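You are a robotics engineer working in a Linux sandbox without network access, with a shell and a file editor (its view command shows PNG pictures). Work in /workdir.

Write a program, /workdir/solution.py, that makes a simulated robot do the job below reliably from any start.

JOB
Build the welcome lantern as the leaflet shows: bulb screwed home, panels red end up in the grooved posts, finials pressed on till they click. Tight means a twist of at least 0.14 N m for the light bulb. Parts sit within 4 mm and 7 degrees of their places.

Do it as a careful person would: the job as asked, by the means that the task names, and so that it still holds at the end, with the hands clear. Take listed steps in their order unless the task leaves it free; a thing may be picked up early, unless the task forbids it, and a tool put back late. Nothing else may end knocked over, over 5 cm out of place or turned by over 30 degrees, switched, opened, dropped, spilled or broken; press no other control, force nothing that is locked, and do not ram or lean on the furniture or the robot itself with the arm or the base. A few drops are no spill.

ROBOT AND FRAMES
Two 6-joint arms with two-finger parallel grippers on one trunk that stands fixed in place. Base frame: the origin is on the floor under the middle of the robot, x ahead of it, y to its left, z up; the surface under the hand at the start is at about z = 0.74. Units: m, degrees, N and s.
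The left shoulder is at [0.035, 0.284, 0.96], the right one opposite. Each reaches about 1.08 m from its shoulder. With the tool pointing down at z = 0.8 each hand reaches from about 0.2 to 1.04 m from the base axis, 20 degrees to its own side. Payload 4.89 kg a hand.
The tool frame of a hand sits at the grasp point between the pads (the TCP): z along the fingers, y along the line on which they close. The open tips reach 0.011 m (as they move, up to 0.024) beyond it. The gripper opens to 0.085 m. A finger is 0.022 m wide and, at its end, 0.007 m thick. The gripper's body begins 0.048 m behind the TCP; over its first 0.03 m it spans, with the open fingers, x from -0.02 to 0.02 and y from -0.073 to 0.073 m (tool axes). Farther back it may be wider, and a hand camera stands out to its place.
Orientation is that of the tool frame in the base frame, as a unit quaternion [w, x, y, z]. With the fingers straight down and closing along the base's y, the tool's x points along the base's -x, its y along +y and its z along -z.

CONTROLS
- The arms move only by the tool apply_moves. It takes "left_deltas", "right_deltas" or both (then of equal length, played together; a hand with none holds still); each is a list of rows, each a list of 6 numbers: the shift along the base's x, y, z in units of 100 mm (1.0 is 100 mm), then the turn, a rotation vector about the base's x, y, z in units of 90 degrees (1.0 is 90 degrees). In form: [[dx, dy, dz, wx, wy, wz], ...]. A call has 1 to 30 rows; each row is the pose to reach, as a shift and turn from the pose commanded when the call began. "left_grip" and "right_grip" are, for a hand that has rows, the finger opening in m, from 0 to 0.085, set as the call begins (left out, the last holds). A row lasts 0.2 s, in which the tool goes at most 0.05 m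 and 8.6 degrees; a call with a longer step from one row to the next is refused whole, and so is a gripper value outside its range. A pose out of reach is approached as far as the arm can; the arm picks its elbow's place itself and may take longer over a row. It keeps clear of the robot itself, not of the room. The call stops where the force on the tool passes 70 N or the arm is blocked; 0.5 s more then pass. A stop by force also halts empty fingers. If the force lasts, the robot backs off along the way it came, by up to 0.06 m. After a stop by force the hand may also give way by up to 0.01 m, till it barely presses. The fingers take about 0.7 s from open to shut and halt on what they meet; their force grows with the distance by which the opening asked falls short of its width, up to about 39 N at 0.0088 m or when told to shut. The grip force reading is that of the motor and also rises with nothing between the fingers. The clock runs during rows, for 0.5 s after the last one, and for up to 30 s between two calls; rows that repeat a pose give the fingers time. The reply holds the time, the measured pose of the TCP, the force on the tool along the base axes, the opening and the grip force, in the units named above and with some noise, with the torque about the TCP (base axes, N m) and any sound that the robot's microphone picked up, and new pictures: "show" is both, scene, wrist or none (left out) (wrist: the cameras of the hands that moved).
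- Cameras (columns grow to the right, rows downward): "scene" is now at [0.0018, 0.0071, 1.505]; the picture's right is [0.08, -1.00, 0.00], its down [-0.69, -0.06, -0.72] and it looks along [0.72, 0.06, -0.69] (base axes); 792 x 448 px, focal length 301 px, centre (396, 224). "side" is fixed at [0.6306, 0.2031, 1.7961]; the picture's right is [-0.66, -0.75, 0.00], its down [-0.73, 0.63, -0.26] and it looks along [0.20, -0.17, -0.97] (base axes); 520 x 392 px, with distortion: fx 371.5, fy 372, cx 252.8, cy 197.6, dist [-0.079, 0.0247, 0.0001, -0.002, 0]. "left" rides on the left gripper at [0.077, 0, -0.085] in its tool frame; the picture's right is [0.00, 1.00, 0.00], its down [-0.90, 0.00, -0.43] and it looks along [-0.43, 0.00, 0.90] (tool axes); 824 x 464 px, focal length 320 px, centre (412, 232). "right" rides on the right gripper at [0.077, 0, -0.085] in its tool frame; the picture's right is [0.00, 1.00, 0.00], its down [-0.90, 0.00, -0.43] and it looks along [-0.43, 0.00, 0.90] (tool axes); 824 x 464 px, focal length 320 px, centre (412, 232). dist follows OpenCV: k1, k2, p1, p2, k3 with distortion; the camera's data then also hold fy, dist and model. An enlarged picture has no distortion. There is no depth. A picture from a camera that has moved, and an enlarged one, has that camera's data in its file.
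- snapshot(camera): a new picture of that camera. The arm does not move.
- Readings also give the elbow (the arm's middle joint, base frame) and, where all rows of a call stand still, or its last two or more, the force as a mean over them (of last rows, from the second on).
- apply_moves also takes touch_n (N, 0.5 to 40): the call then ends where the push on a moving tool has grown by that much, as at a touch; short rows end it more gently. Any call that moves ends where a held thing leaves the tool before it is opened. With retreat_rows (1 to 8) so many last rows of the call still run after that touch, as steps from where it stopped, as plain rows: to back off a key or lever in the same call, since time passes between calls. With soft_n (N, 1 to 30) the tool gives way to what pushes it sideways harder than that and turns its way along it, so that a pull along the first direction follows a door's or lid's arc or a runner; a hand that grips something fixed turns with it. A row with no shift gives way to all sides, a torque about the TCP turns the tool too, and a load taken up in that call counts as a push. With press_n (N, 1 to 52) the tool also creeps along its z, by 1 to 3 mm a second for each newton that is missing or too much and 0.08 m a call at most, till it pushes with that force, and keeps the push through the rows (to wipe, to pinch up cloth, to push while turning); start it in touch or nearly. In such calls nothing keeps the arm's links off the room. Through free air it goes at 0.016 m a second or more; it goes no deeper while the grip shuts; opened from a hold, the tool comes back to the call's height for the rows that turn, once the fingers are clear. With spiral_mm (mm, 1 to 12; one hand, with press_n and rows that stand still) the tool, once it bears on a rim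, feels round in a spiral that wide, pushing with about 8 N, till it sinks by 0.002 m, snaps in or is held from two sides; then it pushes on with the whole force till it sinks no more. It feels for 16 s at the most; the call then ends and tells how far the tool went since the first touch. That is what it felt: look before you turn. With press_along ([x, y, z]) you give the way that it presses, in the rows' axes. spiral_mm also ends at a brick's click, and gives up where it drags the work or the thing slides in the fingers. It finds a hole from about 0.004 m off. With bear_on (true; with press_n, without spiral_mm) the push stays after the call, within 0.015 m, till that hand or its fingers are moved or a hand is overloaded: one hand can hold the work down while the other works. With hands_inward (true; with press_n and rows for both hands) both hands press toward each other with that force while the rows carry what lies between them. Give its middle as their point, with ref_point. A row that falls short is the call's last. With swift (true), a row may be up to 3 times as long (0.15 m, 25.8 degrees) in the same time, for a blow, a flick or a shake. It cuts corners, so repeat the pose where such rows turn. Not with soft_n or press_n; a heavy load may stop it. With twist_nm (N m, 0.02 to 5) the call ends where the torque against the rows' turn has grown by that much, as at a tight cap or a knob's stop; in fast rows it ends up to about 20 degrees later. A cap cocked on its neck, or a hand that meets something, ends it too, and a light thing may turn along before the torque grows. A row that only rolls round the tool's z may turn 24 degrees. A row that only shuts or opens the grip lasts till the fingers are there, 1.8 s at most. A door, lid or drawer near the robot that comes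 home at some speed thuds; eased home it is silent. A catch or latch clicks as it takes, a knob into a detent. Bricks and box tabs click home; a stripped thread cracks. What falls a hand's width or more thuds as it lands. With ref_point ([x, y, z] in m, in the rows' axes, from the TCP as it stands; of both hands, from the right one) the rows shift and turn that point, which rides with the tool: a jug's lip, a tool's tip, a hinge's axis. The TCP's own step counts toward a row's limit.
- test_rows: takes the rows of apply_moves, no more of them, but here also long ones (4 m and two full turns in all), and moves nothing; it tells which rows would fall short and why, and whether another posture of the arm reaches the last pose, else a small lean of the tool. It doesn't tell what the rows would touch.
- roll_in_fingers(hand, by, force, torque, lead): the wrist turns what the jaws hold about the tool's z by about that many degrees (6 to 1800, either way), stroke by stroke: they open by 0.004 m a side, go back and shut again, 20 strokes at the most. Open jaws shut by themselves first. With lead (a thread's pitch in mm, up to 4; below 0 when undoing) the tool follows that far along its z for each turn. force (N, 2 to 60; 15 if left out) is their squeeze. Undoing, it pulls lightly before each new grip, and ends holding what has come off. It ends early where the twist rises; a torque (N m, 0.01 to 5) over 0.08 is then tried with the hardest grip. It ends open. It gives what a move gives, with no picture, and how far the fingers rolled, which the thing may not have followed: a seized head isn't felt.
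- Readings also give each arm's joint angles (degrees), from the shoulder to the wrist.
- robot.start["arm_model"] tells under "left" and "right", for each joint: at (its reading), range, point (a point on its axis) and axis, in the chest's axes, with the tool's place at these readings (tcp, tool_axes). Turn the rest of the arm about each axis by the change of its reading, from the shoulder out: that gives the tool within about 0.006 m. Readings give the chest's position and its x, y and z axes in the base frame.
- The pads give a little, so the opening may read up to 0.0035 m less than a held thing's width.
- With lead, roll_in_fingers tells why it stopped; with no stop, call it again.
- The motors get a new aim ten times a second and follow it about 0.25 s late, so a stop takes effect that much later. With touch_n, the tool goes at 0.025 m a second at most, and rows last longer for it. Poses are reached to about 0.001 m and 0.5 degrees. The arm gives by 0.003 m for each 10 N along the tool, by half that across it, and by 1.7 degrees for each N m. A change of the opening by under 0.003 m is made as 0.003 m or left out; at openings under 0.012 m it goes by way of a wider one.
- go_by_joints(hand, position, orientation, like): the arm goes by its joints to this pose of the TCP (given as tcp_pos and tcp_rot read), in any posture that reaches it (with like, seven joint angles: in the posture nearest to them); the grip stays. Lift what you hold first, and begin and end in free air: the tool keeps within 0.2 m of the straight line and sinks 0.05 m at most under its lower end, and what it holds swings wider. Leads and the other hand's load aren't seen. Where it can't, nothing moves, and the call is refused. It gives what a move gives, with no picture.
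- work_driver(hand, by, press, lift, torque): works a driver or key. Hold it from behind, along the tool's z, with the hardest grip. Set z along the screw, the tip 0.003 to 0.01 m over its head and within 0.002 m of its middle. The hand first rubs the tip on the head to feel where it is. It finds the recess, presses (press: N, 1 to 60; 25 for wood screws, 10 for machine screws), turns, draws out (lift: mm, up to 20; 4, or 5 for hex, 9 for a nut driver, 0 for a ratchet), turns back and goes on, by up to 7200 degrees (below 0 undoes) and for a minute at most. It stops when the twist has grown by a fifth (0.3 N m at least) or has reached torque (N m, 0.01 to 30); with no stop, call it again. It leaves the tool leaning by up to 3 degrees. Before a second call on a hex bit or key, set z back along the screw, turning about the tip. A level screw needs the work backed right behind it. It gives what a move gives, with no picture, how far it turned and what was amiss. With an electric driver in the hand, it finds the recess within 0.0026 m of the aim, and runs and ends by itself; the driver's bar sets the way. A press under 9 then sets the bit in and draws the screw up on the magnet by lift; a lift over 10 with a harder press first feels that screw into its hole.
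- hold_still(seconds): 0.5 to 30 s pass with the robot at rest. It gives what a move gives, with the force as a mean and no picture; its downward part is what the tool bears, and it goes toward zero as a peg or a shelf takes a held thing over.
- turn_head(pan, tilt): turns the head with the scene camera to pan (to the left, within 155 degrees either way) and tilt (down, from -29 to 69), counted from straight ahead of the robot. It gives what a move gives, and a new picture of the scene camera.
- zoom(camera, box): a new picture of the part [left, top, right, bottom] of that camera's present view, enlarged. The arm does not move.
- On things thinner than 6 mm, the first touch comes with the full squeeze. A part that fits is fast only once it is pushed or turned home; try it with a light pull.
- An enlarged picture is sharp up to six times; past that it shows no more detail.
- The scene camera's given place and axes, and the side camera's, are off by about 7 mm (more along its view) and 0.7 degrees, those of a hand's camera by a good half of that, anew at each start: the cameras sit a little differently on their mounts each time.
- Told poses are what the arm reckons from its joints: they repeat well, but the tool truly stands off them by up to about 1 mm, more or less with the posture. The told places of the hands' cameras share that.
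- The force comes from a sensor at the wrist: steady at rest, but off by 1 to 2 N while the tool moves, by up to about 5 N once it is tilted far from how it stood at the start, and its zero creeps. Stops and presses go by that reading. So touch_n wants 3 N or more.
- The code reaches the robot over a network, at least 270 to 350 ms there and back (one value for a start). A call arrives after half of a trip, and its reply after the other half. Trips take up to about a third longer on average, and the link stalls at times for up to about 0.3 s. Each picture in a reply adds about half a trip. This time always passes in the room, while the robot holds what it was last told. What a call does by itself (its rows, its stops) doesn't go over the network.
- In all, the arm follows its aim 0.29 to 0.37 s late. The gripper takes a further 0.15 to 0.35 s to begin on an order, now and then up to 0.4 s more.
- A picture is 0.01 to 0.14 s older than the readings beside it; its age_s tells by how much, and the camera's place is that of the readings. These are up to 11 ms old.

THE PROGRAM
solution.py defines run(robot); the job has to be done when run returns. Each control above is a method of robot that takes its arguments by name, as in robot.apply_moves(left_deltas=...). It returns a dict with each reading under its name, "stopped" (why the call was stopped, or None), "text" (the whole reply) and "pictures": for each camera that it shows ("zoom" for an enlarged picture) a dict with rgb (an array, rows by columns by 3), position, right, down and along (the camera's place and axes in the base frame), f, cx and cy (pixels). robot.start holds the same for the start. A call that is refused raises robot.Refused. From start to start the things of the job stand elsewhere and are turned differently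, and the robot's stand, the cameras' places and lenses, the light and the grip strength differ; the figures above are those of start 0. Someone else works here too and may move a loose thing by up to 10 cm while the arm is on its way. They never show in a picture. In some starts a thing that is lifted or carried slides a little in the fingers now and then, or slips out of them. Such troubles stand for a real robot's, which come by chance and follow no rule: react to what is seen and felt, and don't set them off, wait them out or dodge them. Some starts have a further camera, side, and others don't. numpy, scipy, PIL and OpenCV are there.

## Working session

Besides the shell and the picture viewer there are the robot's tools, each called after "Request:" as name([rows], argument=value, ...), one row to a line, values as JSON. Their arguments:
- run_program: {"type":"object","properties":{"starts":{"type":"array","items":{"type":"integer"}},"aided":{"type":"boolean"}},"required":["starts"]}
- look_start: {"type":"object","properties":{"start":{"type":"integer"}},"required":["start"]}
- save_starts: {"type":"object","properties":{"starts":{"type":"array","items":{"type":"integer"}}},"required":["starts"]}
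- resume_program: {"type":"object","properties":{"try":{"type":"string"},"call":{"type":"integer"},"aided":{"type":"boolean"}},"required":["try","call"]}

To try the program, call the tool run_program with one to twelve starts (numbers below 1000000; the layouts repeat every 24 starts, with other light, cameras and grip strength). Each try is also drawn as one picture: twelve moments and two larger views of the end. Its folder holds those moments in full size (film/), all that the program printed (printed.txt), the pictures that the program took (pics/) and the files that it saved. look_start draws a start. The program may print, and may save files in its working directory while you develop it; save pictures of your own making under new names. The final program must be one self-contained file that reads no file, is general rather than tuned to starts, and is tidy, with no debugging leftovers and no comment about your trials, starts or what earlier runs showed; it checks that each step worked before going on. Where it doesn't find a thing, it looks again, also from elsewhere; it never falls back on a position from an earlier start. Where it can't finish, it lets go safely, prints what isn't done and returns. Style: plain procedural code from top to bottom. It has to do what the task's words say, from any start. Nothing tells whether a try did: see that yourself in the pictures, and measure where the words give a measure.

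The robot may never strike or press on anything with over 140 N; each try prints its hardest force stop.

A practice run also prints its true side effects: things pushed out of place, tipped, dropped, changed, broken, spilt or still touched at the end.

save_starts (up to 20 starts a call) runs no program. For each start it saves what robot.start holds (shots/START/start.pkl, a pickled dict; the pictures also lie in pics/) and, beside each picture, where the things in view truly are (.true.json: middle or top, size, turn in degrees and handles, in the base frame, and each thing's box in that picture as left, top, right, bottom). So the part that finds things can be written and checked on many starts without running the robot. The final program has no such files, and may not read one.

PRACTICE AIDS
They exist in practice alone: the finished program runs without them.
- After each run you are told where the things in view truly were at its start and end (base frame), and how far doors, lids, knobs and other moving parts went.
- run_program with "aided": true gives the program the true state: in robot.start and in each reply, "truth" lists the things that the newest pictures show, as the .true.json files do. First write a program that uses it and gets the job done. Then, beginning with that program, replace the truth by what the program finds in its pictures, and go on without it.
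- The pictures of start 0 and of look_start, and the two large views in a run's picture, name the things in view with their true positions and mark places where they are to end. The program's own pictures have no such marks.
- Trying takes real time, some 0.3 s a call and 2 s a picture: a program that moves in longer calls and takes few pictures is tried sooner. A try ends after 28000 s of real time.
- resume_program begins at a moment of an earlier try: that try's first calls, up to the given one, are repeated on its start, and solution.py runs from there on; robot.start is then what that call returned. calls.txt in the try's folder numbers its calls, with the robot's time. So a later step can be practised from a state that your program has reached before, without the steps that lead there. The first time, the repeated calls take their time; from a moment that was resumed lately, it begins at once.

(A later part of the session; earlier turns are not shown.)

```bash
cd /workdir && wc -l dev/p*.py solution.py
```

```text
   499 dev/p1_core.py
   340 dev/p2_vision.py
   298 dev/p3_looking.py
   365 dev/p4_finding.py
   397 dev/p5_handling.py
   214 dev/p6_fallen.py
   239 dev/p7_job.py
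    16 dev/pv.py
  2290 solution.py
  4658 total
```

```bash
cd /workdir && cat dev/p1_core.py
```

```text
"""Builds the welcome lantern: ring, bulb, posts, panels, top frame, finials.

Poses are 4 x 4 matrices in the base frame; lengths are in metres, angles in degrees.
"""
import collections
import contextlib
import functools
import itertools

import cv2
import numpy as np
from scipy.optimize import least_squares
from scipy.spatial.distance import cdist
from scipy.spatial.transform import Rotation

TABLE = 0.74
X, Y, Z = np.eye(3)
SIDE = {"left": 1, "right": -1}
OTHER = {"left": "right", "right": "left"}

# Arm: upper arm, forearm, sideways offset of the wrist, wrist link, wrist to TCP.
UPPER_ARM, FOREARM, WRIST_OFFSET, WRIST_LINK, TOOL = 0.425, 0.392, 0.134, 0.1, 0.242
ARM_SPAN = 0.808
# The radius round the robot's middle that the arms keep out of.
TRUNK = 0.185

# What is known at the moment: the robot, its newest readings, the things and what the hands hold.
now = {}
things = {}
mounted = {}
held = {}
# What went before: (name, pose) where a part was not found, tool poses at which a grip failed,
# postures that the robot would not take, and the steps tried and done.
doubted = []
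bad_grips = []
barred = []
tries = collections.Counter()
done = set()


class Trouble(Exception):
    """A step did not work out."""


class InTheWay(Trouble):
    """The robot held an arm back from the other one."""


# ---------------------------------------------------------------- poses

def unit(v):
    return v / (np.linalg.norm(v, axis=-1, keepdims=True) + 1e-12)


def shift(x=0.0, y=0.0, z=0.0):
    T = np.eye(4)
    T[:3, 3] = x, y, z
    return T


def turn(axis, degrees=1.0):
    T = np.eye(4)
    T[:3, :3] = Rotation.from_rotvec(np.asarray(axis, float) * degrees, degrees=True).as_matrix()
    return T


def at(point, T):
    """The orientation of T, put at this point."""
    T = T.copy()
    T[..., :3, 3] = point
    return T


def apply(T, points):
    return np.asarray(points, float) @ T[:3, :3].T + T[:3, 3]


def placed(poses, points):
    return points @ poses[:, :3, :3].transpose(0, 2, 1) + poses[:, None, :3, 3]


def difference(A, B):
    """Shift and rotation vector (degrees) that lead from pose A to pose B."""
    return B[:3, 3] - A[:3, 3], Rotation.from_matrix(B[:3, :3] @ A[:3, :3].T).as_rotvec(degrees=True)


def apart(A, B):
    return tuple(np.linalg.norm(v) for v in difference(A, B))


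def heading(v):
    return np.degrees(np.arctan2(v[1], v[0]))


def lean(T):
    """Angle between the z axis of T and the upright."""
    return np.degrees(np.arccos(np.clip(T[..., 2, 2], -1, 1)))


def wrap(angle, period=360):
    return (angle + period / 2) % period - period / 2


def rise(values, low, high):
    return np.clip((values - low) / (high - low), 0, 1)


def lattice(xs, ys, zs):
    return np.array(list(itertools.product(xs, ys, zs)), float)


DOWN = turn(Y, 180)
inv = np.linalg.inv


def pointing(yaw=0.0, tilt=0.0):
    """Fingers down, then leaning by tilt toward the heading yaw; with tilt > 0 the camera is on the low side."""
    return turn(Z, yaw) @ turn(Y, -tilt) @ DOWN


# ---------------------------------------------------------------- arm model

def shoulder(hand):
    return np.array([0.06, 0.42 * SIDE[hand], 0.96])


def posture(hand, T):
    """Arm postures for tool poses: pan, reach and height of the forearm's end, dip, swing and roll of the wrist."""
    T = np.reshape(T, (-1, 4, 4))
    if not len(T):
        return np.zeros((0, 6))
    wrist = T[:, :3, 3] - TOOL * T[:, :3, 2] - shoulder(hand)
    radius = np.maximum(np.hypot(wrist[:, 0], wrist[:, 1]), WRIST_OFFSET)
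    pan = np.arctan2(wrist[:, 1], wrist[:, 0]) + SIDE[hand] * np.arcsin(WRIST_OFFSET / radius)
    M = Rotation.from_euler("z", -pan[:, None]).as_matrix() @ T[:, :3, :3] @ DOWN[:3, :3]
    dip = np.arctan2(M[:, 0, 2], M[:, 2, 2])
    swing = np.arcsin(np.clip(-M[:, 1, 2], -1, 1))
    roll = np.arctan2(M[:, 1, 0], M[:, 1, 1])
    reach = np.sqrt(radius ** 2 - WRIST_OFFSET ** 2) - WRIST_LINK * np.cos(dip)
    return np.stack([pan, reach, wrist[:, 2] + WRIST_LINK * np.sin(dip), dip, swing, roll], 1)


def wrist_bend(Q):
    """The angle of the wrist's first joint, which ends at 273 degrees."""
    stretch = np.clip(np.hypot(Q[:, 1], Q[:, 2]), 0.1, ARM_SPAN)
    at_end = np.arccos((stretch ** 2 + FOREARM ** 2 - UPPER_ARM ** 2) / (2 * stretch * FOREARM))
    return 90 + np.degrees(at_end - np.arctan2(Q[:, 2], Q[:, 1]) - Q[:, 3])


def within_reach(Q, span=ARM_SPAN):
    stretch = np.hypot(Q[:, 1], Q[:, 2])
    dip, swing, roll = np.degrees(Q[:, 3:]).T
    allowed = np.all([(abs(Q - q) > (0.1, 0.05, 0.05, 0.15, 0.1, 0.3)).any(1) for q in barred], 0)
    return ((stretch < span) & (Q[:, 1] > 0.2) & (dip > -100) & (dip < 70) & (abs(swing) < 66) & (abs(roll) < 168)
            & (wrist_bend(Q) < 268) & allowed)


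def arm_links(hand, Q):
    """Tool poses for postures, and points along the forearm and the wrist."""
    pan, reach, height, dip = Q[:, 0:1], Q[:, 1:2], Q[:, 2:3], Q[:, 3:4]
    out = np.cos(pan) * X + np.sin(pan) * Y
    inward = SIDE[hand] * (np.sin(pan) * X - np.cos(pan) * Y)
    stretch = np.minimum(np.hypot(reach, height), UPPER_ARM + FOREARM)
    raised = np.arctan2(height, reach) + np.arccos(
        np.clip((stretch ** 2 + UPPER_ARM ** 2 - FOREARM ** 2) / (2 * stretch * UPPER_ARM), -1, 1))
    elbow = shoulder(hand) + UPPER_ARM * (np.cos(raised) * out + np.sin(raised) * Z)
    end = shoulder(hand) + reach * out + height * Z
    bend = end + WRIST_OFFSET * inward
    wrist = bend + WRIST_LINK * (np.cos(dip) * out - np.sin(dip) * Z)
    T = np.tile(np.eye(4), (len(Q), 1, 1))
    T[:, :3, :3] = (Rotation.from_euler("z", pan) * Rotation.from_euler("YXZ", Q[:, 3:])).as_matrix() @ DOWN[:3, :3]
    T[:, :3, 3] = wrist + TOOL * T[:, :3, 2]
    points = [elbow + (end - elbow) * k for k in (0.2, 0.4, 0.6, 0.8, 1)]
    return T, np.stack(points + [(end + bend) / 2, bend, 1.2 * bend - 0.2 * wrist, wrist], 1)


def fingertip(width):
    """How far the fingers reach beyond the TCP at this opening."""
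    return np.sqrt(0.0575 ** 2 - (width / 2 - 0.0055) ** 2) - 0.033


@functools.cache
def gripper_balls(width):
    """The gripper and its camera as balls (x, y, z, radius) in the tool frame."""
    tip, y = fingertip(width), width / 2
    half = [(0.0075, y + 0.0035, tip - d, 0.0035) for d in (0.006, 0.013, 0.02, 0.027, 0.034)]
    half += [(0.003, y + 0.0035, tip - 0.0035, 0.0035), (0.01, y + 0.001, tip - 0.001, 0.0014),
             (0.01, y + 0.006, tip - 0.001, 0.0014), (0.002, y + 0.007, tip - 0.018, 0.006),
             (0.002, y + 0.008, tip - 0.03, 0.007), (0.007, y + 0.008, tip - 0.044, 0.012),
             (0.006, y + 0.023, tip - 0.051, 0.009), (0.004, y / 2 + 0.037, -0.055, 0.014),
             (0.002, y / 4 + 0.043, -0.075, 0.018), (0, 0.015, -0.068, 0.02)]
    balls = [(a * x, b * y, z, r) for x, y, z, r in half for a in (-1, 1) for b in (-1, 1)]
    balls += [(0, 0, z, 0.042) for z in (-0.108, -0.14, -0.17, -0.2)] + [(0, 0, -0.26, 0.05)]
    return np.array(balls + [(0.081, 0, -0.095, 0.027), (0.058, 0, -0.12, 0.02)])


# ---------------------------------------------------------------- the things' bulk

# Boxes (middle, half size) in each kind's own frame. Origins: base and frame, middle of the top face;
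# ring and finial, middle of the underside; bulb, middle of the globe; post and panel, middle of the top
# of the body; racks, spacer and leaflet, on the table. The z axis is the one that points up in the lantern.
BULK = {
    "base": [((0, 0, -0.015), (0.075, 0.075, 0.015)), ((0, 0, 0.013), (0.0145, 0.0145, 0.013))],
    "ring": [((0, 0, 0.007), (0.024, 0.024, 0.007))],
    "bulb": [((0, 0, 0), (0.019, 0.019, 0.02)), ((0, 0, -0.035), (0.01, 0.01, 0.015))],
    "post": [((0, 0, -0.065), (0.01, 0.01, 0.065)), ((0, 0, -0.137), (0.007, 0.007, 0.008)),
             ((0, 0, 0.009), (0.0036, 0.0036, 0.009))],
    "panel": [((0, 0, -0.064), (0.049, 0.002, 0.064))],
    "frame": [((0, 0, -0.004), (0.075, 0.075, 0.004))],
    "finial": [((0, 0, 0.012), (0.0085, 0.0085, 0.012))],
    "post rack": [((0, 0, 0.011), (0.035, 0.125, 0.011))],
    "panel rack": [((0, 0, 0.012), (0.06, 0.1, 0.012))],
    "spacer": [((0, 0, 0.0025), (0.06, 0.006, 0.0025))] + [((x, 0, 0.007), (0.005, 0.06, 0.007)) for x in (-0.058, 0.058)],
    "leaflet": [((0.1, 0, 0.15), (0.1, 0.21, 0.15))],
}


# How thick things are where the fingers take them.
WIDTH = {"base": 0.029, "ring": 0.052, "bulb": 0.041, "post": 0.02, "panel": 0.004, "frame": 0.033, "finial": 0.0185}


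def kind_of(name):
    return name.rstrip("0123456789 ")


def small_loose_parts():
    return [name for name in things if kind_of(name) in ("ring", "bulb", "finial") and name not in mounted]


def bulk_balls(name, T):
    """Points on a thing's boxes as small balls, placed by T."""
    points = []
    for middle, half in BULK[kind_of(name)]:
        steps = [np.linspace(-h, h, int(h / 0.012) + 2) for h in half]
        points += [np.add(middle, p) for p in itertools.product(*steps)]
    return np.c_[apply(T, points), np.zeros(len(points))]


def distance_to(points, name, T):
    """Distance of points from a thing at T; below zero inside it."""
    local = T[:3, :3].T @ points.reshape(-1, 3).T - (T[:3, 3] @ T[:3, :3])[:, None]
    beyond = [abs(local - np.reshape(centre, (3, 1))) - np.reshape(half, (3, 1)) for centre, half in BULK[kind_of(name)]]
    gaps = [np.sqrt((np.maximum(b, 0) ** 2).sum(0)) + np.minimum(b.max(0), 0) for b in beyond]
    return np.min(gaps, 0).reshape(points.shape[:-1])


def distance_to_things(points, ignore=()):
    """Distance of each point from the nearest thing that is not ignored."""
    gap = np.full(points.shape[:-1], 1.0)
    for name, T in things.items():
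        if name not in ignore:
            gap = np.minimum(gap, distance_to(points, name, T))
    return gap


def inland(points):
    """How far points are behind the table's front edge."""
    return apply(inv(now["table"]), points)[..., 0]


def distance_to_table(points):
    return np.maximum(points[..., 2] - TABLE, -inland(points))


def parked(hand):
    return at((0.42, 0.58 * SIDE[hand], 1.1), pointing())


def arm_balls(hand, T, width=0.085):
    """The whole arm as balls in the base frame, with its tool at T."""
    balls, links = gripper_balls(width), arm_links(hand, posture(hand, T))[1][0]
    return np.vstack([np.c_[apply(T, balls[:, :3]), balls[:, 3]], np.c_[links, np.full(len(links), 0.06)]])


def clearance(hand, Q, width, ignore=(), load=None, grazing=False, other=None):
    """For each posture, the room left round the arm, the gripper and the load (balls in the tool frame).

    With grazing, fingers and load may come close to the table. The other arm counts where it is now, or with
    its tool at the pose given.
    """
    if not len(Q):
        return np.zeros(0)
    T, links = arm_links(hand, Q)
    balls = gripper_balls(width) if load is None else np.vstack([gripper_balls(width), load])
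    centres = np.concatenate([placed(T, balls[:, :3]), links], 1)
    radii = np.r_[balls[:, 3], np.full(links.shape[1], 0.07)]
    stout = radii > 0.011
    room = np.min([distance_to_things(centres, ignore) - radii,
                   np.hypot(centres[..., 0], centres[..., 1]) - TRUNK - radii,
                   (distance_to_table(centres) - radii) * np.where(grazing & ~stout, 6, 1)], (0, 2))
    arm = arm_balls(OTHER[hand], tool(OTHER[hand]) if other is None else other)
    arm = arm[arm[:, 3] > 0.011]
    gaps = (cdist(centres[:, stout].reshape(-1, 3), arm[:, :3]) - arm[:, 3]).min(1).reshape(len(Q), -1) - radii[stout]
    return np.minimum(room, gaps.min(1) - 0.05)


# ---------------------------------------------------------------- moving

def call(control, **arguments):
    """Uses one of the robot's controls and keeps its readings."""
    try:
        reply = getattr(now["robot"], control)(**arguments)
    except now["robot"].Refused as refusal:
        raise Trouble(f"{control} was refused: {refusal}") from refusal
    now.update(reply)
    now["clicked"] = now.get("clicked") or any(word in reply["text"] for word in ("heard: snap", "heard: click"))
    if 'heard' in reply['text'] or reply['stopped'] and 'as much as was asked' not in reply['stopped']: log('      >', control, now['t'], reply['stopped'], [l for l in reply['text'].split('\n') if 'heard' in l]) #D
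    if 'out of reach' in reply['text']: log(fmt(tool('left') @ DOWN), fmt(tool('right') @ DOWN), '      >', [l[:200] for l in reply['text'].split('\n') if 'out of reach' in l]) #D
    return reply


def tool(hand):
    w, x, y, z = now[hand + "_tcp_rot"]
    T = shift(*now[hand + "_tcp_pos"])
    T[:3, :3] = Rotation.from_quat([x, y, z, w]).as_matrix()
    return T


def opening(hand):
    return float(now[hand + "_width"])


def note_slip(hand):
    """A part has slid off the pads. If the closing fingers have caught it again, it now hangs by its upper end."""
    name, grip = held.pop(hand)
    call("hold_still", seconds=1.0)
    if opening(hand) < 0.002:
        raise Trouble(f"the {kind_of(name)} slipped out of the fingers")
    T, tips = tool(hand) @ grip, tool(hand) @ shift(z=fingertip(opening(hand)))
    slid = max(extent(name, T)[:, 2].max() - tips[2, 3] - 0.012, 0)
    held[hand], now["held width"] = (name, inv(tool(hand)) @ shift(z=-slid) @ T), opening(hand)
    raise Trouble(f"the {kind_of(name)} slid down to the fingertips")


def play(hand, poses, grip=None, **options):
    """Runs through these poses, one a row. Returns why the robot stopped early, or None."""
    for first in range(0, len(poses), 30):
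        start = tool(hand)
        steps = [difference(start, T) for T in poses[first:first + 30]]
        arguments = {hand + "_deltas": [[float(v) for v in np.r_[d * 10, w / 90]] for d, w in steps]}
        if grip is not None and first == 0:
            arguments[hand + "_grip"] = float(grip)
        stopped = call("apply_moves", **arguments, **options)["stopped"]
        for holder in list(held):
            if "left the tool" in (stopped or "") or opening(holder) < now["held width"] / 2:
                log('SLIP', held[holder][0], 'at', fmt(tool(holder) @ held[holder][1]), 'after', round(now['t'] - now['t grip'], 1), 's') #D
                note_slip(holder)
        if "would meet the other arm" in now["text"]:
            raise InTheWay("the arms are in each other's way")
        if stopped:
            return stopped
    return None


def between(A, B, step):
    """Poses from A to B, at most step and 6 degrees apart."""
    d, w = difference(A, B)
    n = int(max(np.linalg.norm(d) / step, np.linalg.norm(w) / 6)) + 1
    return [at(A[:3, 3] + d * k / n, turn(w, k / n) @ A) for k in range(1, n + 1)]


def straight(hand, goal, step=0.02, rest=1, grip=None, **options):
    """A straight move with rows of at most that length, then some rows of rest."""
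    return play(hand, between(tool(hand), goal, step) + [goal] * rest, grip, **options)


def settle(hand, goal):
    """Takes up what the arm still lacks of a pose in free air."""
    for _ in range(3):
        distance, angle = apart(tool(hand), goal)
        if distance < 0.0003 and angle < 0.15:
            return
        straight(hand, goal)


def set_grip(hand, width):
    play(hand, [tool(hand)] * 4, width)


def hazard(points):
    """How bad it would be to lose a load at these points: high up, over the lantern's opening, or near the table's edge.

    A part tumbles up to three times as far as it has fallen, unless the lantern stands in its way.
    """
    height, base = points[..., 2] - TABLE, things.get("base", UPRIGHT)
    inward, aside = abs(apply(inv(base), points)[..., :2]).max(-1), points - base[:3, 3]
    screened = rise(inward, 0.07, 0.085) * rise(aside[..., 0] / (abs(aside[..., 1]) + 0.04), -0.3, 2)
    overshoot = rise(-inland(points) / np.clip(3 * height, 0.05, 0.45), -1, 0)
    return 10 * height + 40 * overshoot ** 2 * (1 - screened) + 60 * rise(-inward, -0.058, -0.04)


def through(*corners):
    """Postures in small steps from one of these to the next."""
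    return np.vstack([np.linspace(p, q, int(np.max(abs(q - p) * [70, 100, 100, 25, 25, 15])) + 2)
                      for p, q in zip(corners, corners[1:])])


def straightened(hand, Q):
    """These postures, altered so that the TCP keeps to a straight line while the wrist turns."""
    T = arm_links(hand, Q)[0]
    return posture(hand, at(np.linspace(T[0, :3, 3], T[-1, :3, 3], len(T)), T))


def ways_out(hand, q, width, load, drop):
    """Short ways from a posture into the open: straight on, or after a step aside, raised, and then to some side.

    Where the other end of the way lies lower by a drop, a load may then also sink by that much.
    """
    def via(q, up, pan=0.0, back=0.0):
        height = min(q[2] + up, 0.6)
        return np.r_[q[0] + pan, min(max(q[1] - back, 0.25), np.sqrt(ARM_SPAN ** 2 - height ** 2)), height, q[3:]]

    near = np.array([via(q, 0.01, pan, back) for pan in (0, -0.04, 0.04) for back in (0, -0.03, 0.03)])
    aside = near[clearance(hand, near, width, load=load, grazing=True).argmax()]
    sides = [(0, 0), (0, 0.12)] if load is None else list(itertools.product((0, -0.12, 0.12), (0, -0.08, 0.08)))
    ways = [through(q, p, via(p, up), via(p, up, *side))
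            for p in (q, aside) for up in (0, 0.02, 0.05, 0.09, 0.15, 0.23, 0.32) for side in sides]
    if load is not None and drop > 0.1:
        ways += [through(q, via(q, 0.015), via(q, 0.015, pan, back), via(q, 0.04 - drop, 1.3 * pan, 1.3 * back))
                 for far in (0.08, 0.13, 0.2) for pan, back, _ in circle(far, 0, n=12) * (1.5, 1, 0)]
    return ways


def route(hand, goal, width):
    """Postures along a short free way to the goal; with a load, along the one with the least hazard."""
    first, last = posture(hand, tool(hand))[0], posture(hand, goal)[0]
    load = bulk_balls(*held[hand]) if hand in held else None
    ends = clearance(hand, np.array([first, last]), width, load=load)
    centre = np.zeros((1, 3)) if load is None else load[:, :3].mean(0, keepdims=True)

    def cost(path):
        weights = 1 if load is None else 1 + hazard(path[..., 1:, :])
        return (np.linalg.norm(np.diff(path, axis=-2), axis=-1) * weights).sum(-1)

    def shortfall(Q):
        path = arm_links(hand, Q)[0][:, :3, 3]
        wanted = np.minimum(ends[0] + 0.3 * np.linalg.norm(path - tool(hand)[:3, 3], axis=1),
                            ends[1] + 0.3 * np.linalg.norm(path - goal[:3, 3], axis=1))
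        room = clearance(hand, Q, width, load=load)
        if wrist_bend(Q).max() > 271 or np.hypot(Q[:, 1], Q[:, 2]).max() > ARM_SPAN + 0.006:
            return np.inf
        if room.min() < min(0.008, ends.min() - 0.001):
            return np.inf
        return max((np.minimum(wanted - 0.003, 0.03) - room).max(), 0)

    climb = goal[2, 3] - tool(hand)[2, 3]
    legs = [ways_out(hand, q, width, load, drop) for q, drop in ((first, -climb), (last, climb))]
    leaving, arriving = [[placed(arm_links(hand, Q)[0], centre)[:, 0] for Q in ways] for ways in legs]
    crossings = np.linspace(np.array([path[-1] for path in leaving])[:, None], [path[-1] for path in arriving], 9, axis=2)
    costs = cost(crossings) + np.add.outer([1.2 * cost(path) for path in leaving], [1.2 * cost(path) for path in arriving])
    if load is not None:
        lower_half = min(np.ptp(apply(T, load[:, :3])[:, 2]) for T in (tool(hand), goal)) / 2
        costs += 2 * (distance_to_things(crossings[:, :, 1:-1] - lower_half * Z) < 0.03).any(2)
    leg_shortfall = functools.cache(lambda end, k: shortfall(legs[end][k]))
    best, offered, checks = (np.inf, None), 0, 0
    for i, j in zip(*np.unravel_index(np.argsort(costs, axis=None, kind="stable"), costs.shape)):
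        offered += leg_shortfall(0, i) < best[0] and leg_shortfall(1, j) < best[0]
        # The longer the search lasts, the more of the ways on offer are passed over.
        if offered > checks + checks ** 2 // 60:
            crossing, checks = through(legs[0][i][-1], legs[1][j][-1]), checks + 1
            crossing = crossing if load is None else straightened(hand, crossing)
            worst = max(shortfall(crossing[::2]), leg_shortfall(0, i), leg_shortfall(1, j))
            if worst < best[0]:
                best = (worst, np.vstack([legs[0][i], crossing, legs[1][j][::-1]]))
        if best[0] == 0:
            break
    if best[1] is None:
        raise Trouble("no free way for the " + hand + " hand")
    return best[1]


def travel(hand, goal, grip=None):
    """Takes the hand through free air to a pose; more slowly with a load that is heavy, or would roll far if it fell."""
    step = 0.02 if hand in held and kind_of(held[hand][0]) in ("base", "bulb", "finial") else 0.036
    if not within_reach(posture(hand, goal), ARM_SPAN + 0.005)[0]:
        raise Trouble("a pose is out of reach")
    poses = np.concatenate([[tool(hand)], arm_links(hand, route(hand, goal, max(opening(hand), grip or 0)))[0]])
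    pieces = [difference(A, B) for A, B in zip(poses, poses[1:])]
    clock = np.cumsum([0] + [max(np.linalg.norm(d) / step, np.linalg.norm(w) / 7.5, 1e-6) for d, w in pieces])
    ease = [0.3, 0.9] if clock[-1] > 2 else []
    times = np.linspace(sum(ease[1:]), clock[-1] - sum(ease[1:]), int(clock[-1] - 2 * sum(ease[1:])) + 2)[1:]
    rows = []
    for t in ease + list(times) + [clock[-1] - e for e in ease[:1]]:
        k = min(np.searchsorted(clock, t, side="right"), len(pieces)) - 1
        part = (t - clock[k]) / (clock[k + 1] - clock[k])
        rows.append(at(poses[k][:3, 3] + pieces[k][0] * part, turn(pieces[k][1], part) @ poses[k]))
    stopped = play(hand, rows + [goal] * 2, grip)
    distance, angle = apart(tool(hand), goal)
    if stopped:
        raise Trouble(f"the {hand} hand did not arrive: {stopped}")
    if distance > 0.008 or angle > 3:
        if distance < 0.06 and apart(goal, parked(hand))[0] > 0.1:
            barred.append(posture(hand, goal)[0])
        raise Trouble(f"the {hand} hand fell short of its goal")


def park(hand):
    if apart(tool(hand), parked(hand))[0] > 0.02:
        travel(hand, parked(hand))
```

```bash
cd /workdir && cat dev/p6_fallen.py
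```

```text
# ---------------------------------------------------------------- parts that no grip reaches

def on_fingertips(yaw, tilt, width):
    """The tool pose in which the fingertips, at this opening, stand on the origin."""
    return shift(z=0.011 * abs(np.sin(np.radians(tilt)))) @ pointing(yaw, tilt) @ shift(z=-fingertip(width))


def strokes(name):
    """Ways to push a part toward the open, as (cost, first and last place of the fingertips)."""
    T = things[name]
    skin, centre = extent(name, T), middle(name, T) * [1, 1, 0]
    shadow = skin * [1, 1, 0] + (TABLE + 0.003) * Z
    tips = np.vstack([circle(0.009, z, n=8) for z in (0, 0.02, 0.04)])
    # The light spacer goes along with what lies on it, so such a part is pushed only a little.
    on_spacer = distance_to(extent("spacer", things["spacer"]), name, T).min() < 0.003
    backs, lengths = np.arange(0, 0.11, 0.002), np.arange(0.02, 0.045 if on_spacer else 0.19, 0.01)
    sunk = min(distance_to_things(skin, [name]).min(), 0) - 0.002
    for direction, aside in itertools.product(circle(1, 0), (0, -0.006, 0.006)):
        moves = lengths[:, None, None] * direction
        ends = centre + moves[:, 0]
        free = np.logical_and.accumulate(distance_to_things(skin + moves, [name]).min(1) > sunk)
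        reach = np.min([np.linalg.norm((ends - shoulder(hand))[:, :2], axis=1) for hand in SIDE], 0)
        room = distance_to_things(shadow + moves, [name]).min(1)
        costs = (10 * abs(lengths - 0.04) + 4 * rise(-room, -0.05, 0) + 2 * (room < 0.003)
                 + 30 * np.maximum(reach - 0.8, 0) + 20 * rise(-inland(ends), -0.09, -0.02)
                 + 200 * abs(aside) + 0.3 * tries["shove " + name] * chance.random())
        for height in np.arange(TABLE + 0.0015, skin[:, 2].max() - 0.0015, 0.002):
            trail = centre + aside * np.cross(Z, direction) + height * Z - backs[:, None] * direction
            met = distance_to(trail[:, None] + np.arange(0.0015, 0.02, 0.002)[:, None] * Z, name, T).min(1) < 0.0003
            if not met.any():
                continue
            way = trail[met][-1] + np.r_[-0.02, -0.01, 0, lengths - 0.008][:, None] * direction
            clear = np.logical_and.accumulate(distance_to_things(way[:, None] + tips, [name]).min(1) > 0.001)[3:]
            if (free & clear).any():
                k = np.where(free & clear, costs, np.inf).argmin()
                yield costs[k], way[0], way[k + 3]
            if (clear >= free).all():
                break


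def shove(name):
    """Pushes a part with the shut fingertips off what it leans on, out of a corner, or nearer."""
    turns = np.array([on_fingertips(yaw, tilt, 0) for yaw in range(0, 360, 15) for tilt in range(-60, 61, 15)])
    best = (np.inf, None)
    for (cost, first, last), hand in itertools.product(sorted(strokes(name), key=lambda stroke: stroke[0]), SIDE):
        poses = shift(*first) @ turns
        costs = cost + awkwardness(hand, poses, 0, []) / 4 + strain(hand, poses @ STANDOFF) / 20
        for point in np.linspace(first, last, 7)[1:]:
            left = costs < best[0]
            costs[left] += awkwardness(hand, shift(*point) @ turns[left], 0, [name]) / 24
        if costs.min() < best[0]:
            best = (costs.min(), (hand, poses[costs.argmin()], last - first))
    if best[1] is None:
        raise Trouble(f"the {kind_of(name)} is out of reach")
    hand, G, motion = best[1]
    tries["shove " + name] += 1
    park(OTHER[hand])
    travel(hand, G @ STANDOFF, 0)
    set_grip(hand, 0)
    del things[name]
    if straight(hand, G, 0.004, touch_n=4):
        G = shift(z=0.001) @ tool(hand)
    settle(hand, G)
    straight(hand, shift(*motion) @ G, 0.005, touch_n=7)
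    log('   shove', name, hand, fmt(G @ DOWN), motion.round(3), 'went', (tool(hand) - G)[:3, 3].round(3), now['stopped'], force(hand)) #D
    straight(hand, shift(*-0.004 * unit(motion)) @ tool(hand) @ STANDOFF, 0.008, touch_n=10)


# A panel is too wide for the fingers, so one that lies flat is dragged till its red end juts over the table's edge.
# Its state is a turn, a distance from that edge and a place along it, counted in steps.
TURNS, DEPTHS, ALONG = np.arange(-180, 180, 15), np.arange(0.026, 0.56, 0.01), np.arange(-0.62, 0.625, 0.01)
# It follows the fingertips round only while it also moves on.
MOVES = [(a, i * (1 + abs(a)), j * (1 + abs(a))) for a in (-1, 0, 1) for i in (-1, 0, 1) for j in (-1, 0, 1) if i or j]
DRAG_GAP = 0.079


def flat_pose(angle, depth, along):
    return now["table"] @ shift(depth, along) @ turn(Z, angle) @ RESTING["panel"][0]


def flat_state(T):
    local = inv(now["table"]) @ T
    across = np.cross(local[:3, 0], Z) * np.sign(local[2, 1])
    return heading(across), *middle("panel", local)[:2]


def lies_flat(T):
    return abs(T[2, 1]) > 0.997 and middle("panel", T)[2] < TABLE + 0.006


def drag_costs(name):
    """For each state of the panel, how much it is to be shunned. Small parts count little: they can be laid aside."""
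    fine = lattice(np.arange(-0.064, 0.65, 0.005), np.arange(-0.71, 0.712, 0.005), [0.003]).reshape(143, -1, 3)
    points, inner = apply(now["table"], fine), np.s_[18:17 + 2 * len(DEPTHS):2, 18:17 + 2 * len(ALONG):2]
    any_room, room = [distance_to_things(points, [name] + others).astype(np.float32) for others in ([], small_loose_parts())]
    far = 8 * rise(np.min([np.linalg.norm((points - shoulder(hand))[..., :2], axis=2) for hand in SIDE], 0), 0.9, 1.02)
    costs = []
    for angle in TURNS:
        footprint = np.zeros((35, 35), np.uint8)
        corners = 17 + apply(turn(Z, angle), oblong(0.064, 0.049, 0))[:, 1::-1] / 0.005
        cv2.fillConvexPoly(footprint, corners.round().astype(np.int32), 1)
        gap, any_gap = cv2.erode(room, footprint), cv2.erode(any_room, footprint)
        overlap = cv2.filter2D(rise(-room, -0.005, 0), -1, footprint / footprint.sum())
        cost = (1 + far + 2 * rise(-any_gap, -0.012, 0) + 2 * rise(-gap, -0.02, 0) + 60 * rise(-gap, -0.004, 0)
                + 1500 * overlap)
        costs.append(cost[inner] + 20 * (DEPTHS[:, None] < 0.07) * (abs(wrap(angle - 180)) > 15))
    return np.array(costs)


def way_to_edge(name):
    """The states through which the panel is best dragged to a place where a hand can take it."""
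    costs = drag_costs(name)
    offered = np.array([flat_pose(180, DEPTHS[0], y) for y in ALONG])
    grips = [offered @ shift(z=-0.012) @ S @ pointing(0, tilt) @ shift(z=-0.016)
             for S in QUARTERS[::2] for tilt in (0, -22, 22)]
    values = np.full(np.add(costs.shape, (0, 4, 4)), np.inf)
    inner = values[:, 2:-2, 2:-2]
    taking = np.min([awkwardness(hand, G, gap_for(name), [name], 98) + strain(hand, G @ STANDOFF, 98)
                     for hand in SIDE for G in grips], 0)
    inner[0, 0] = costs[0, 0] + 5 * np.maximum.reduce([np.roll(taking, k) for k in (-1, 0, 1)])
    for _, (a, i, j) in itertools.product(range(30), MOVES):
        onward = np.roll(values, -a, 0)[:, 2 + i:2 + i + len(DEPTHS), 2 + j:2 + j + len(ALONG)]
        np.minimum(inner, onward + costs * np.hypot(i, j), out=inner)
    angle, depth, along = flat_state(things[name])
    way = [(abs(wrap(TURNS - angle)).argmin(), abs(DEPTHS - depth).argmin(), abs(ALONG - along).argmin())]
    while way[-1][:2] != (0, 0):
        a, i, j = way[-1]
        way.append(min((((a + da) % len(TURNS), i + di, j + dj) for da, di, dj in MOVES),
                       key=lambda s: values[s[0], s[1] + 2, s[2] + 2] + costs[way[-1]] * np.hypot(s[1] - i, s[2] - j)))
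        if len(way) > 100 or not np.isfinite(values[way[-1][0], way[-1][1] + 2, way[-1][2] + 2]):
            raise Trouble("there is no way to drag the panel")
    return [(TURNS[a], DEPTHS[i], ALONG[j]) for a, i, j in way]


def choose_press(name, motions):
    """The hand and pose in which the open fingertips best take the panel through these motions; and how many of them."""
    T = things[name]
    face = T @ shift(z=-0.064) @ turn(X, -90 * np.sign(T[2, 1])) @ shift(z=0.002)
    tips, best = oblong(0.011, DRAG_GAP / 2 + 0.007, 0), (np.inf, None)
    feet = [shift(x, y) @ S for x in (0, -0.015, 0.015, -0.035, 0.035)
            for y in (0, -0.015, 0.015, -0.03, 0.03, -0.048, 0.048) for S in SPINS[::2]]
    feet = [F for F in feet if (abs(apply(F, tips)[:, :2]) < (0.047, 0.06)).all()]
    choices = [(face @ F, face @ F @ on_fingertips(0, tilt, DRAG_GAP), (tilt / 25) ** 2 + 400 * (F[:2, 3] ** 2).sum())
               for F in feet for tilt in range(-45, 46, 15)]
    feet, poses, extra = map(np.array, zip(*choices))
    for hand in SIDE:
        costs = extra + strain(hand, shift(z=0.04) @ poses)
        for count, M in enumerate([UPRIGHT] + motions):
            costs[inland(placed(M @ feet, tips)).min(1) < 0.008] = np.inf
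            left = np.isfinite(costs)
            costs[left] += awkwardness(hand, M @ poses[left], DRAG_GAP, [name]) / 4
            if count and costs.min() - 3 * count < best[0]:
                best = (costs.min() - 3 * count, (hand, poses[costs.argmin()], count))
    if best[1] is None:
        raise Trouble("the fallen panel is out of reach")
    return best[1]


def drag_stroke(name, way):
    """Presses the fingertips lightly on the panel, and drags it over the first steps of the way."""
    T = things[name]
    motions = [flat_pose(*step) @ inv(T) for step in way[1:6] or way]
    hand, G, count = choose_press(name, motions)
    park(OTHER[hand])
    travel(hand, shift(z=0.025) @ G, DRAG_GAP)
    straight(hand, shift(z=-0.005) @ G, 0.003, touch_n=3)
    pressing = {"press_n": 5, "press_along": [0, 0, -1]}
    play(hand, [tool(hand)] * 3, **pressing)
    corners = [M @ tool(hand) for M in [UPRIGHT] + motions[:count]]
    play(hand, [P for A, B in zip(corners, corners[1:]) for P in between(A, B, 0.005)] + corners[-1:], **pressing)
    log('   stroke', hand, np.round(flat_state(T), 3).tolist(), count, 'of', len(way) - 1, np.round(flat_state(motions[count - 1] @ T), 3).tolist(), force(hand)) #D
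    things[name] = flat_pose(*flat_state(tool(hand) @ inv(corners[0]) @ T))
    straight(hand, shift(z=0.05) @ tool(hand), touch_n=8)
    return hand


def drag_to_edge(name):
    """Drags a flat panel to the table's edge, looking after each stroke."""
    things[name] = flat_pose(*flat_state(things[name]))
    for _ in range(14):
        way = way_to_edge(name)
        swept = np.vstack([extent(name, flat_pose(*step)) for step in way[2:] or way])
        for other in small_loose_parts():
            if distance_to(swept, other, things[other]).min() < 0.002 and tries["clear " + other] < 2:
                tries["clear " + other] += 1
                return lay_aside(other, swept)
        hand = drag_stroke(name, way)
        T = things[name]
        view = take_picture(hand, extent(name, T), 0.03)
        guesses = [turn_about(T, a, middle(name, T)) for a in sorted(range(-45, 46, 3), key=abs)]
        things[name], share = best_fit(name, guesses, [view], UPRIGHT, (0.005, 0.005, 0, 0, 0, 5), (X, Y), 0.025)
        note('dragged', hand, view, [(name, things[name])], share) #D
        if share < 0.5:
            del things[name]
            raise Trouble("the panel did not follow the fingers")
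        angle, depth, _ = flat_state(things[name])
        if abs(wrap(angle - 180)) < 9 and depth < DEPTHS[0] + 0.006:
            return


def rescue_panel(name):
    """Brings a fallen panel a step nearer to where its red end can be taken."""
    goals = [(flat_pose(angle, depth, y) @ S, abs(wrap(angle - 180)) / 90)
             for y in np.arange(-0.55, 0.56, 0.05) for S in QUARTERS[::2]
             for angle, depth in ((180, 0.026), (90, 0.014), (-90, 0.014), (0, 0.026))]
    goals = [(P, cost) for P, cost in goals if distance_to_things(extent(name, P), [name]).min() > 0.02]
    if lies_flat(things[name]):
        drag_to_edge(name)
    elif choose(name, goals, 0.015) and (hand := take(name, lambda: goals, 0.015)):
        set_down(hand, goals)
    else:
        shove(name)
```

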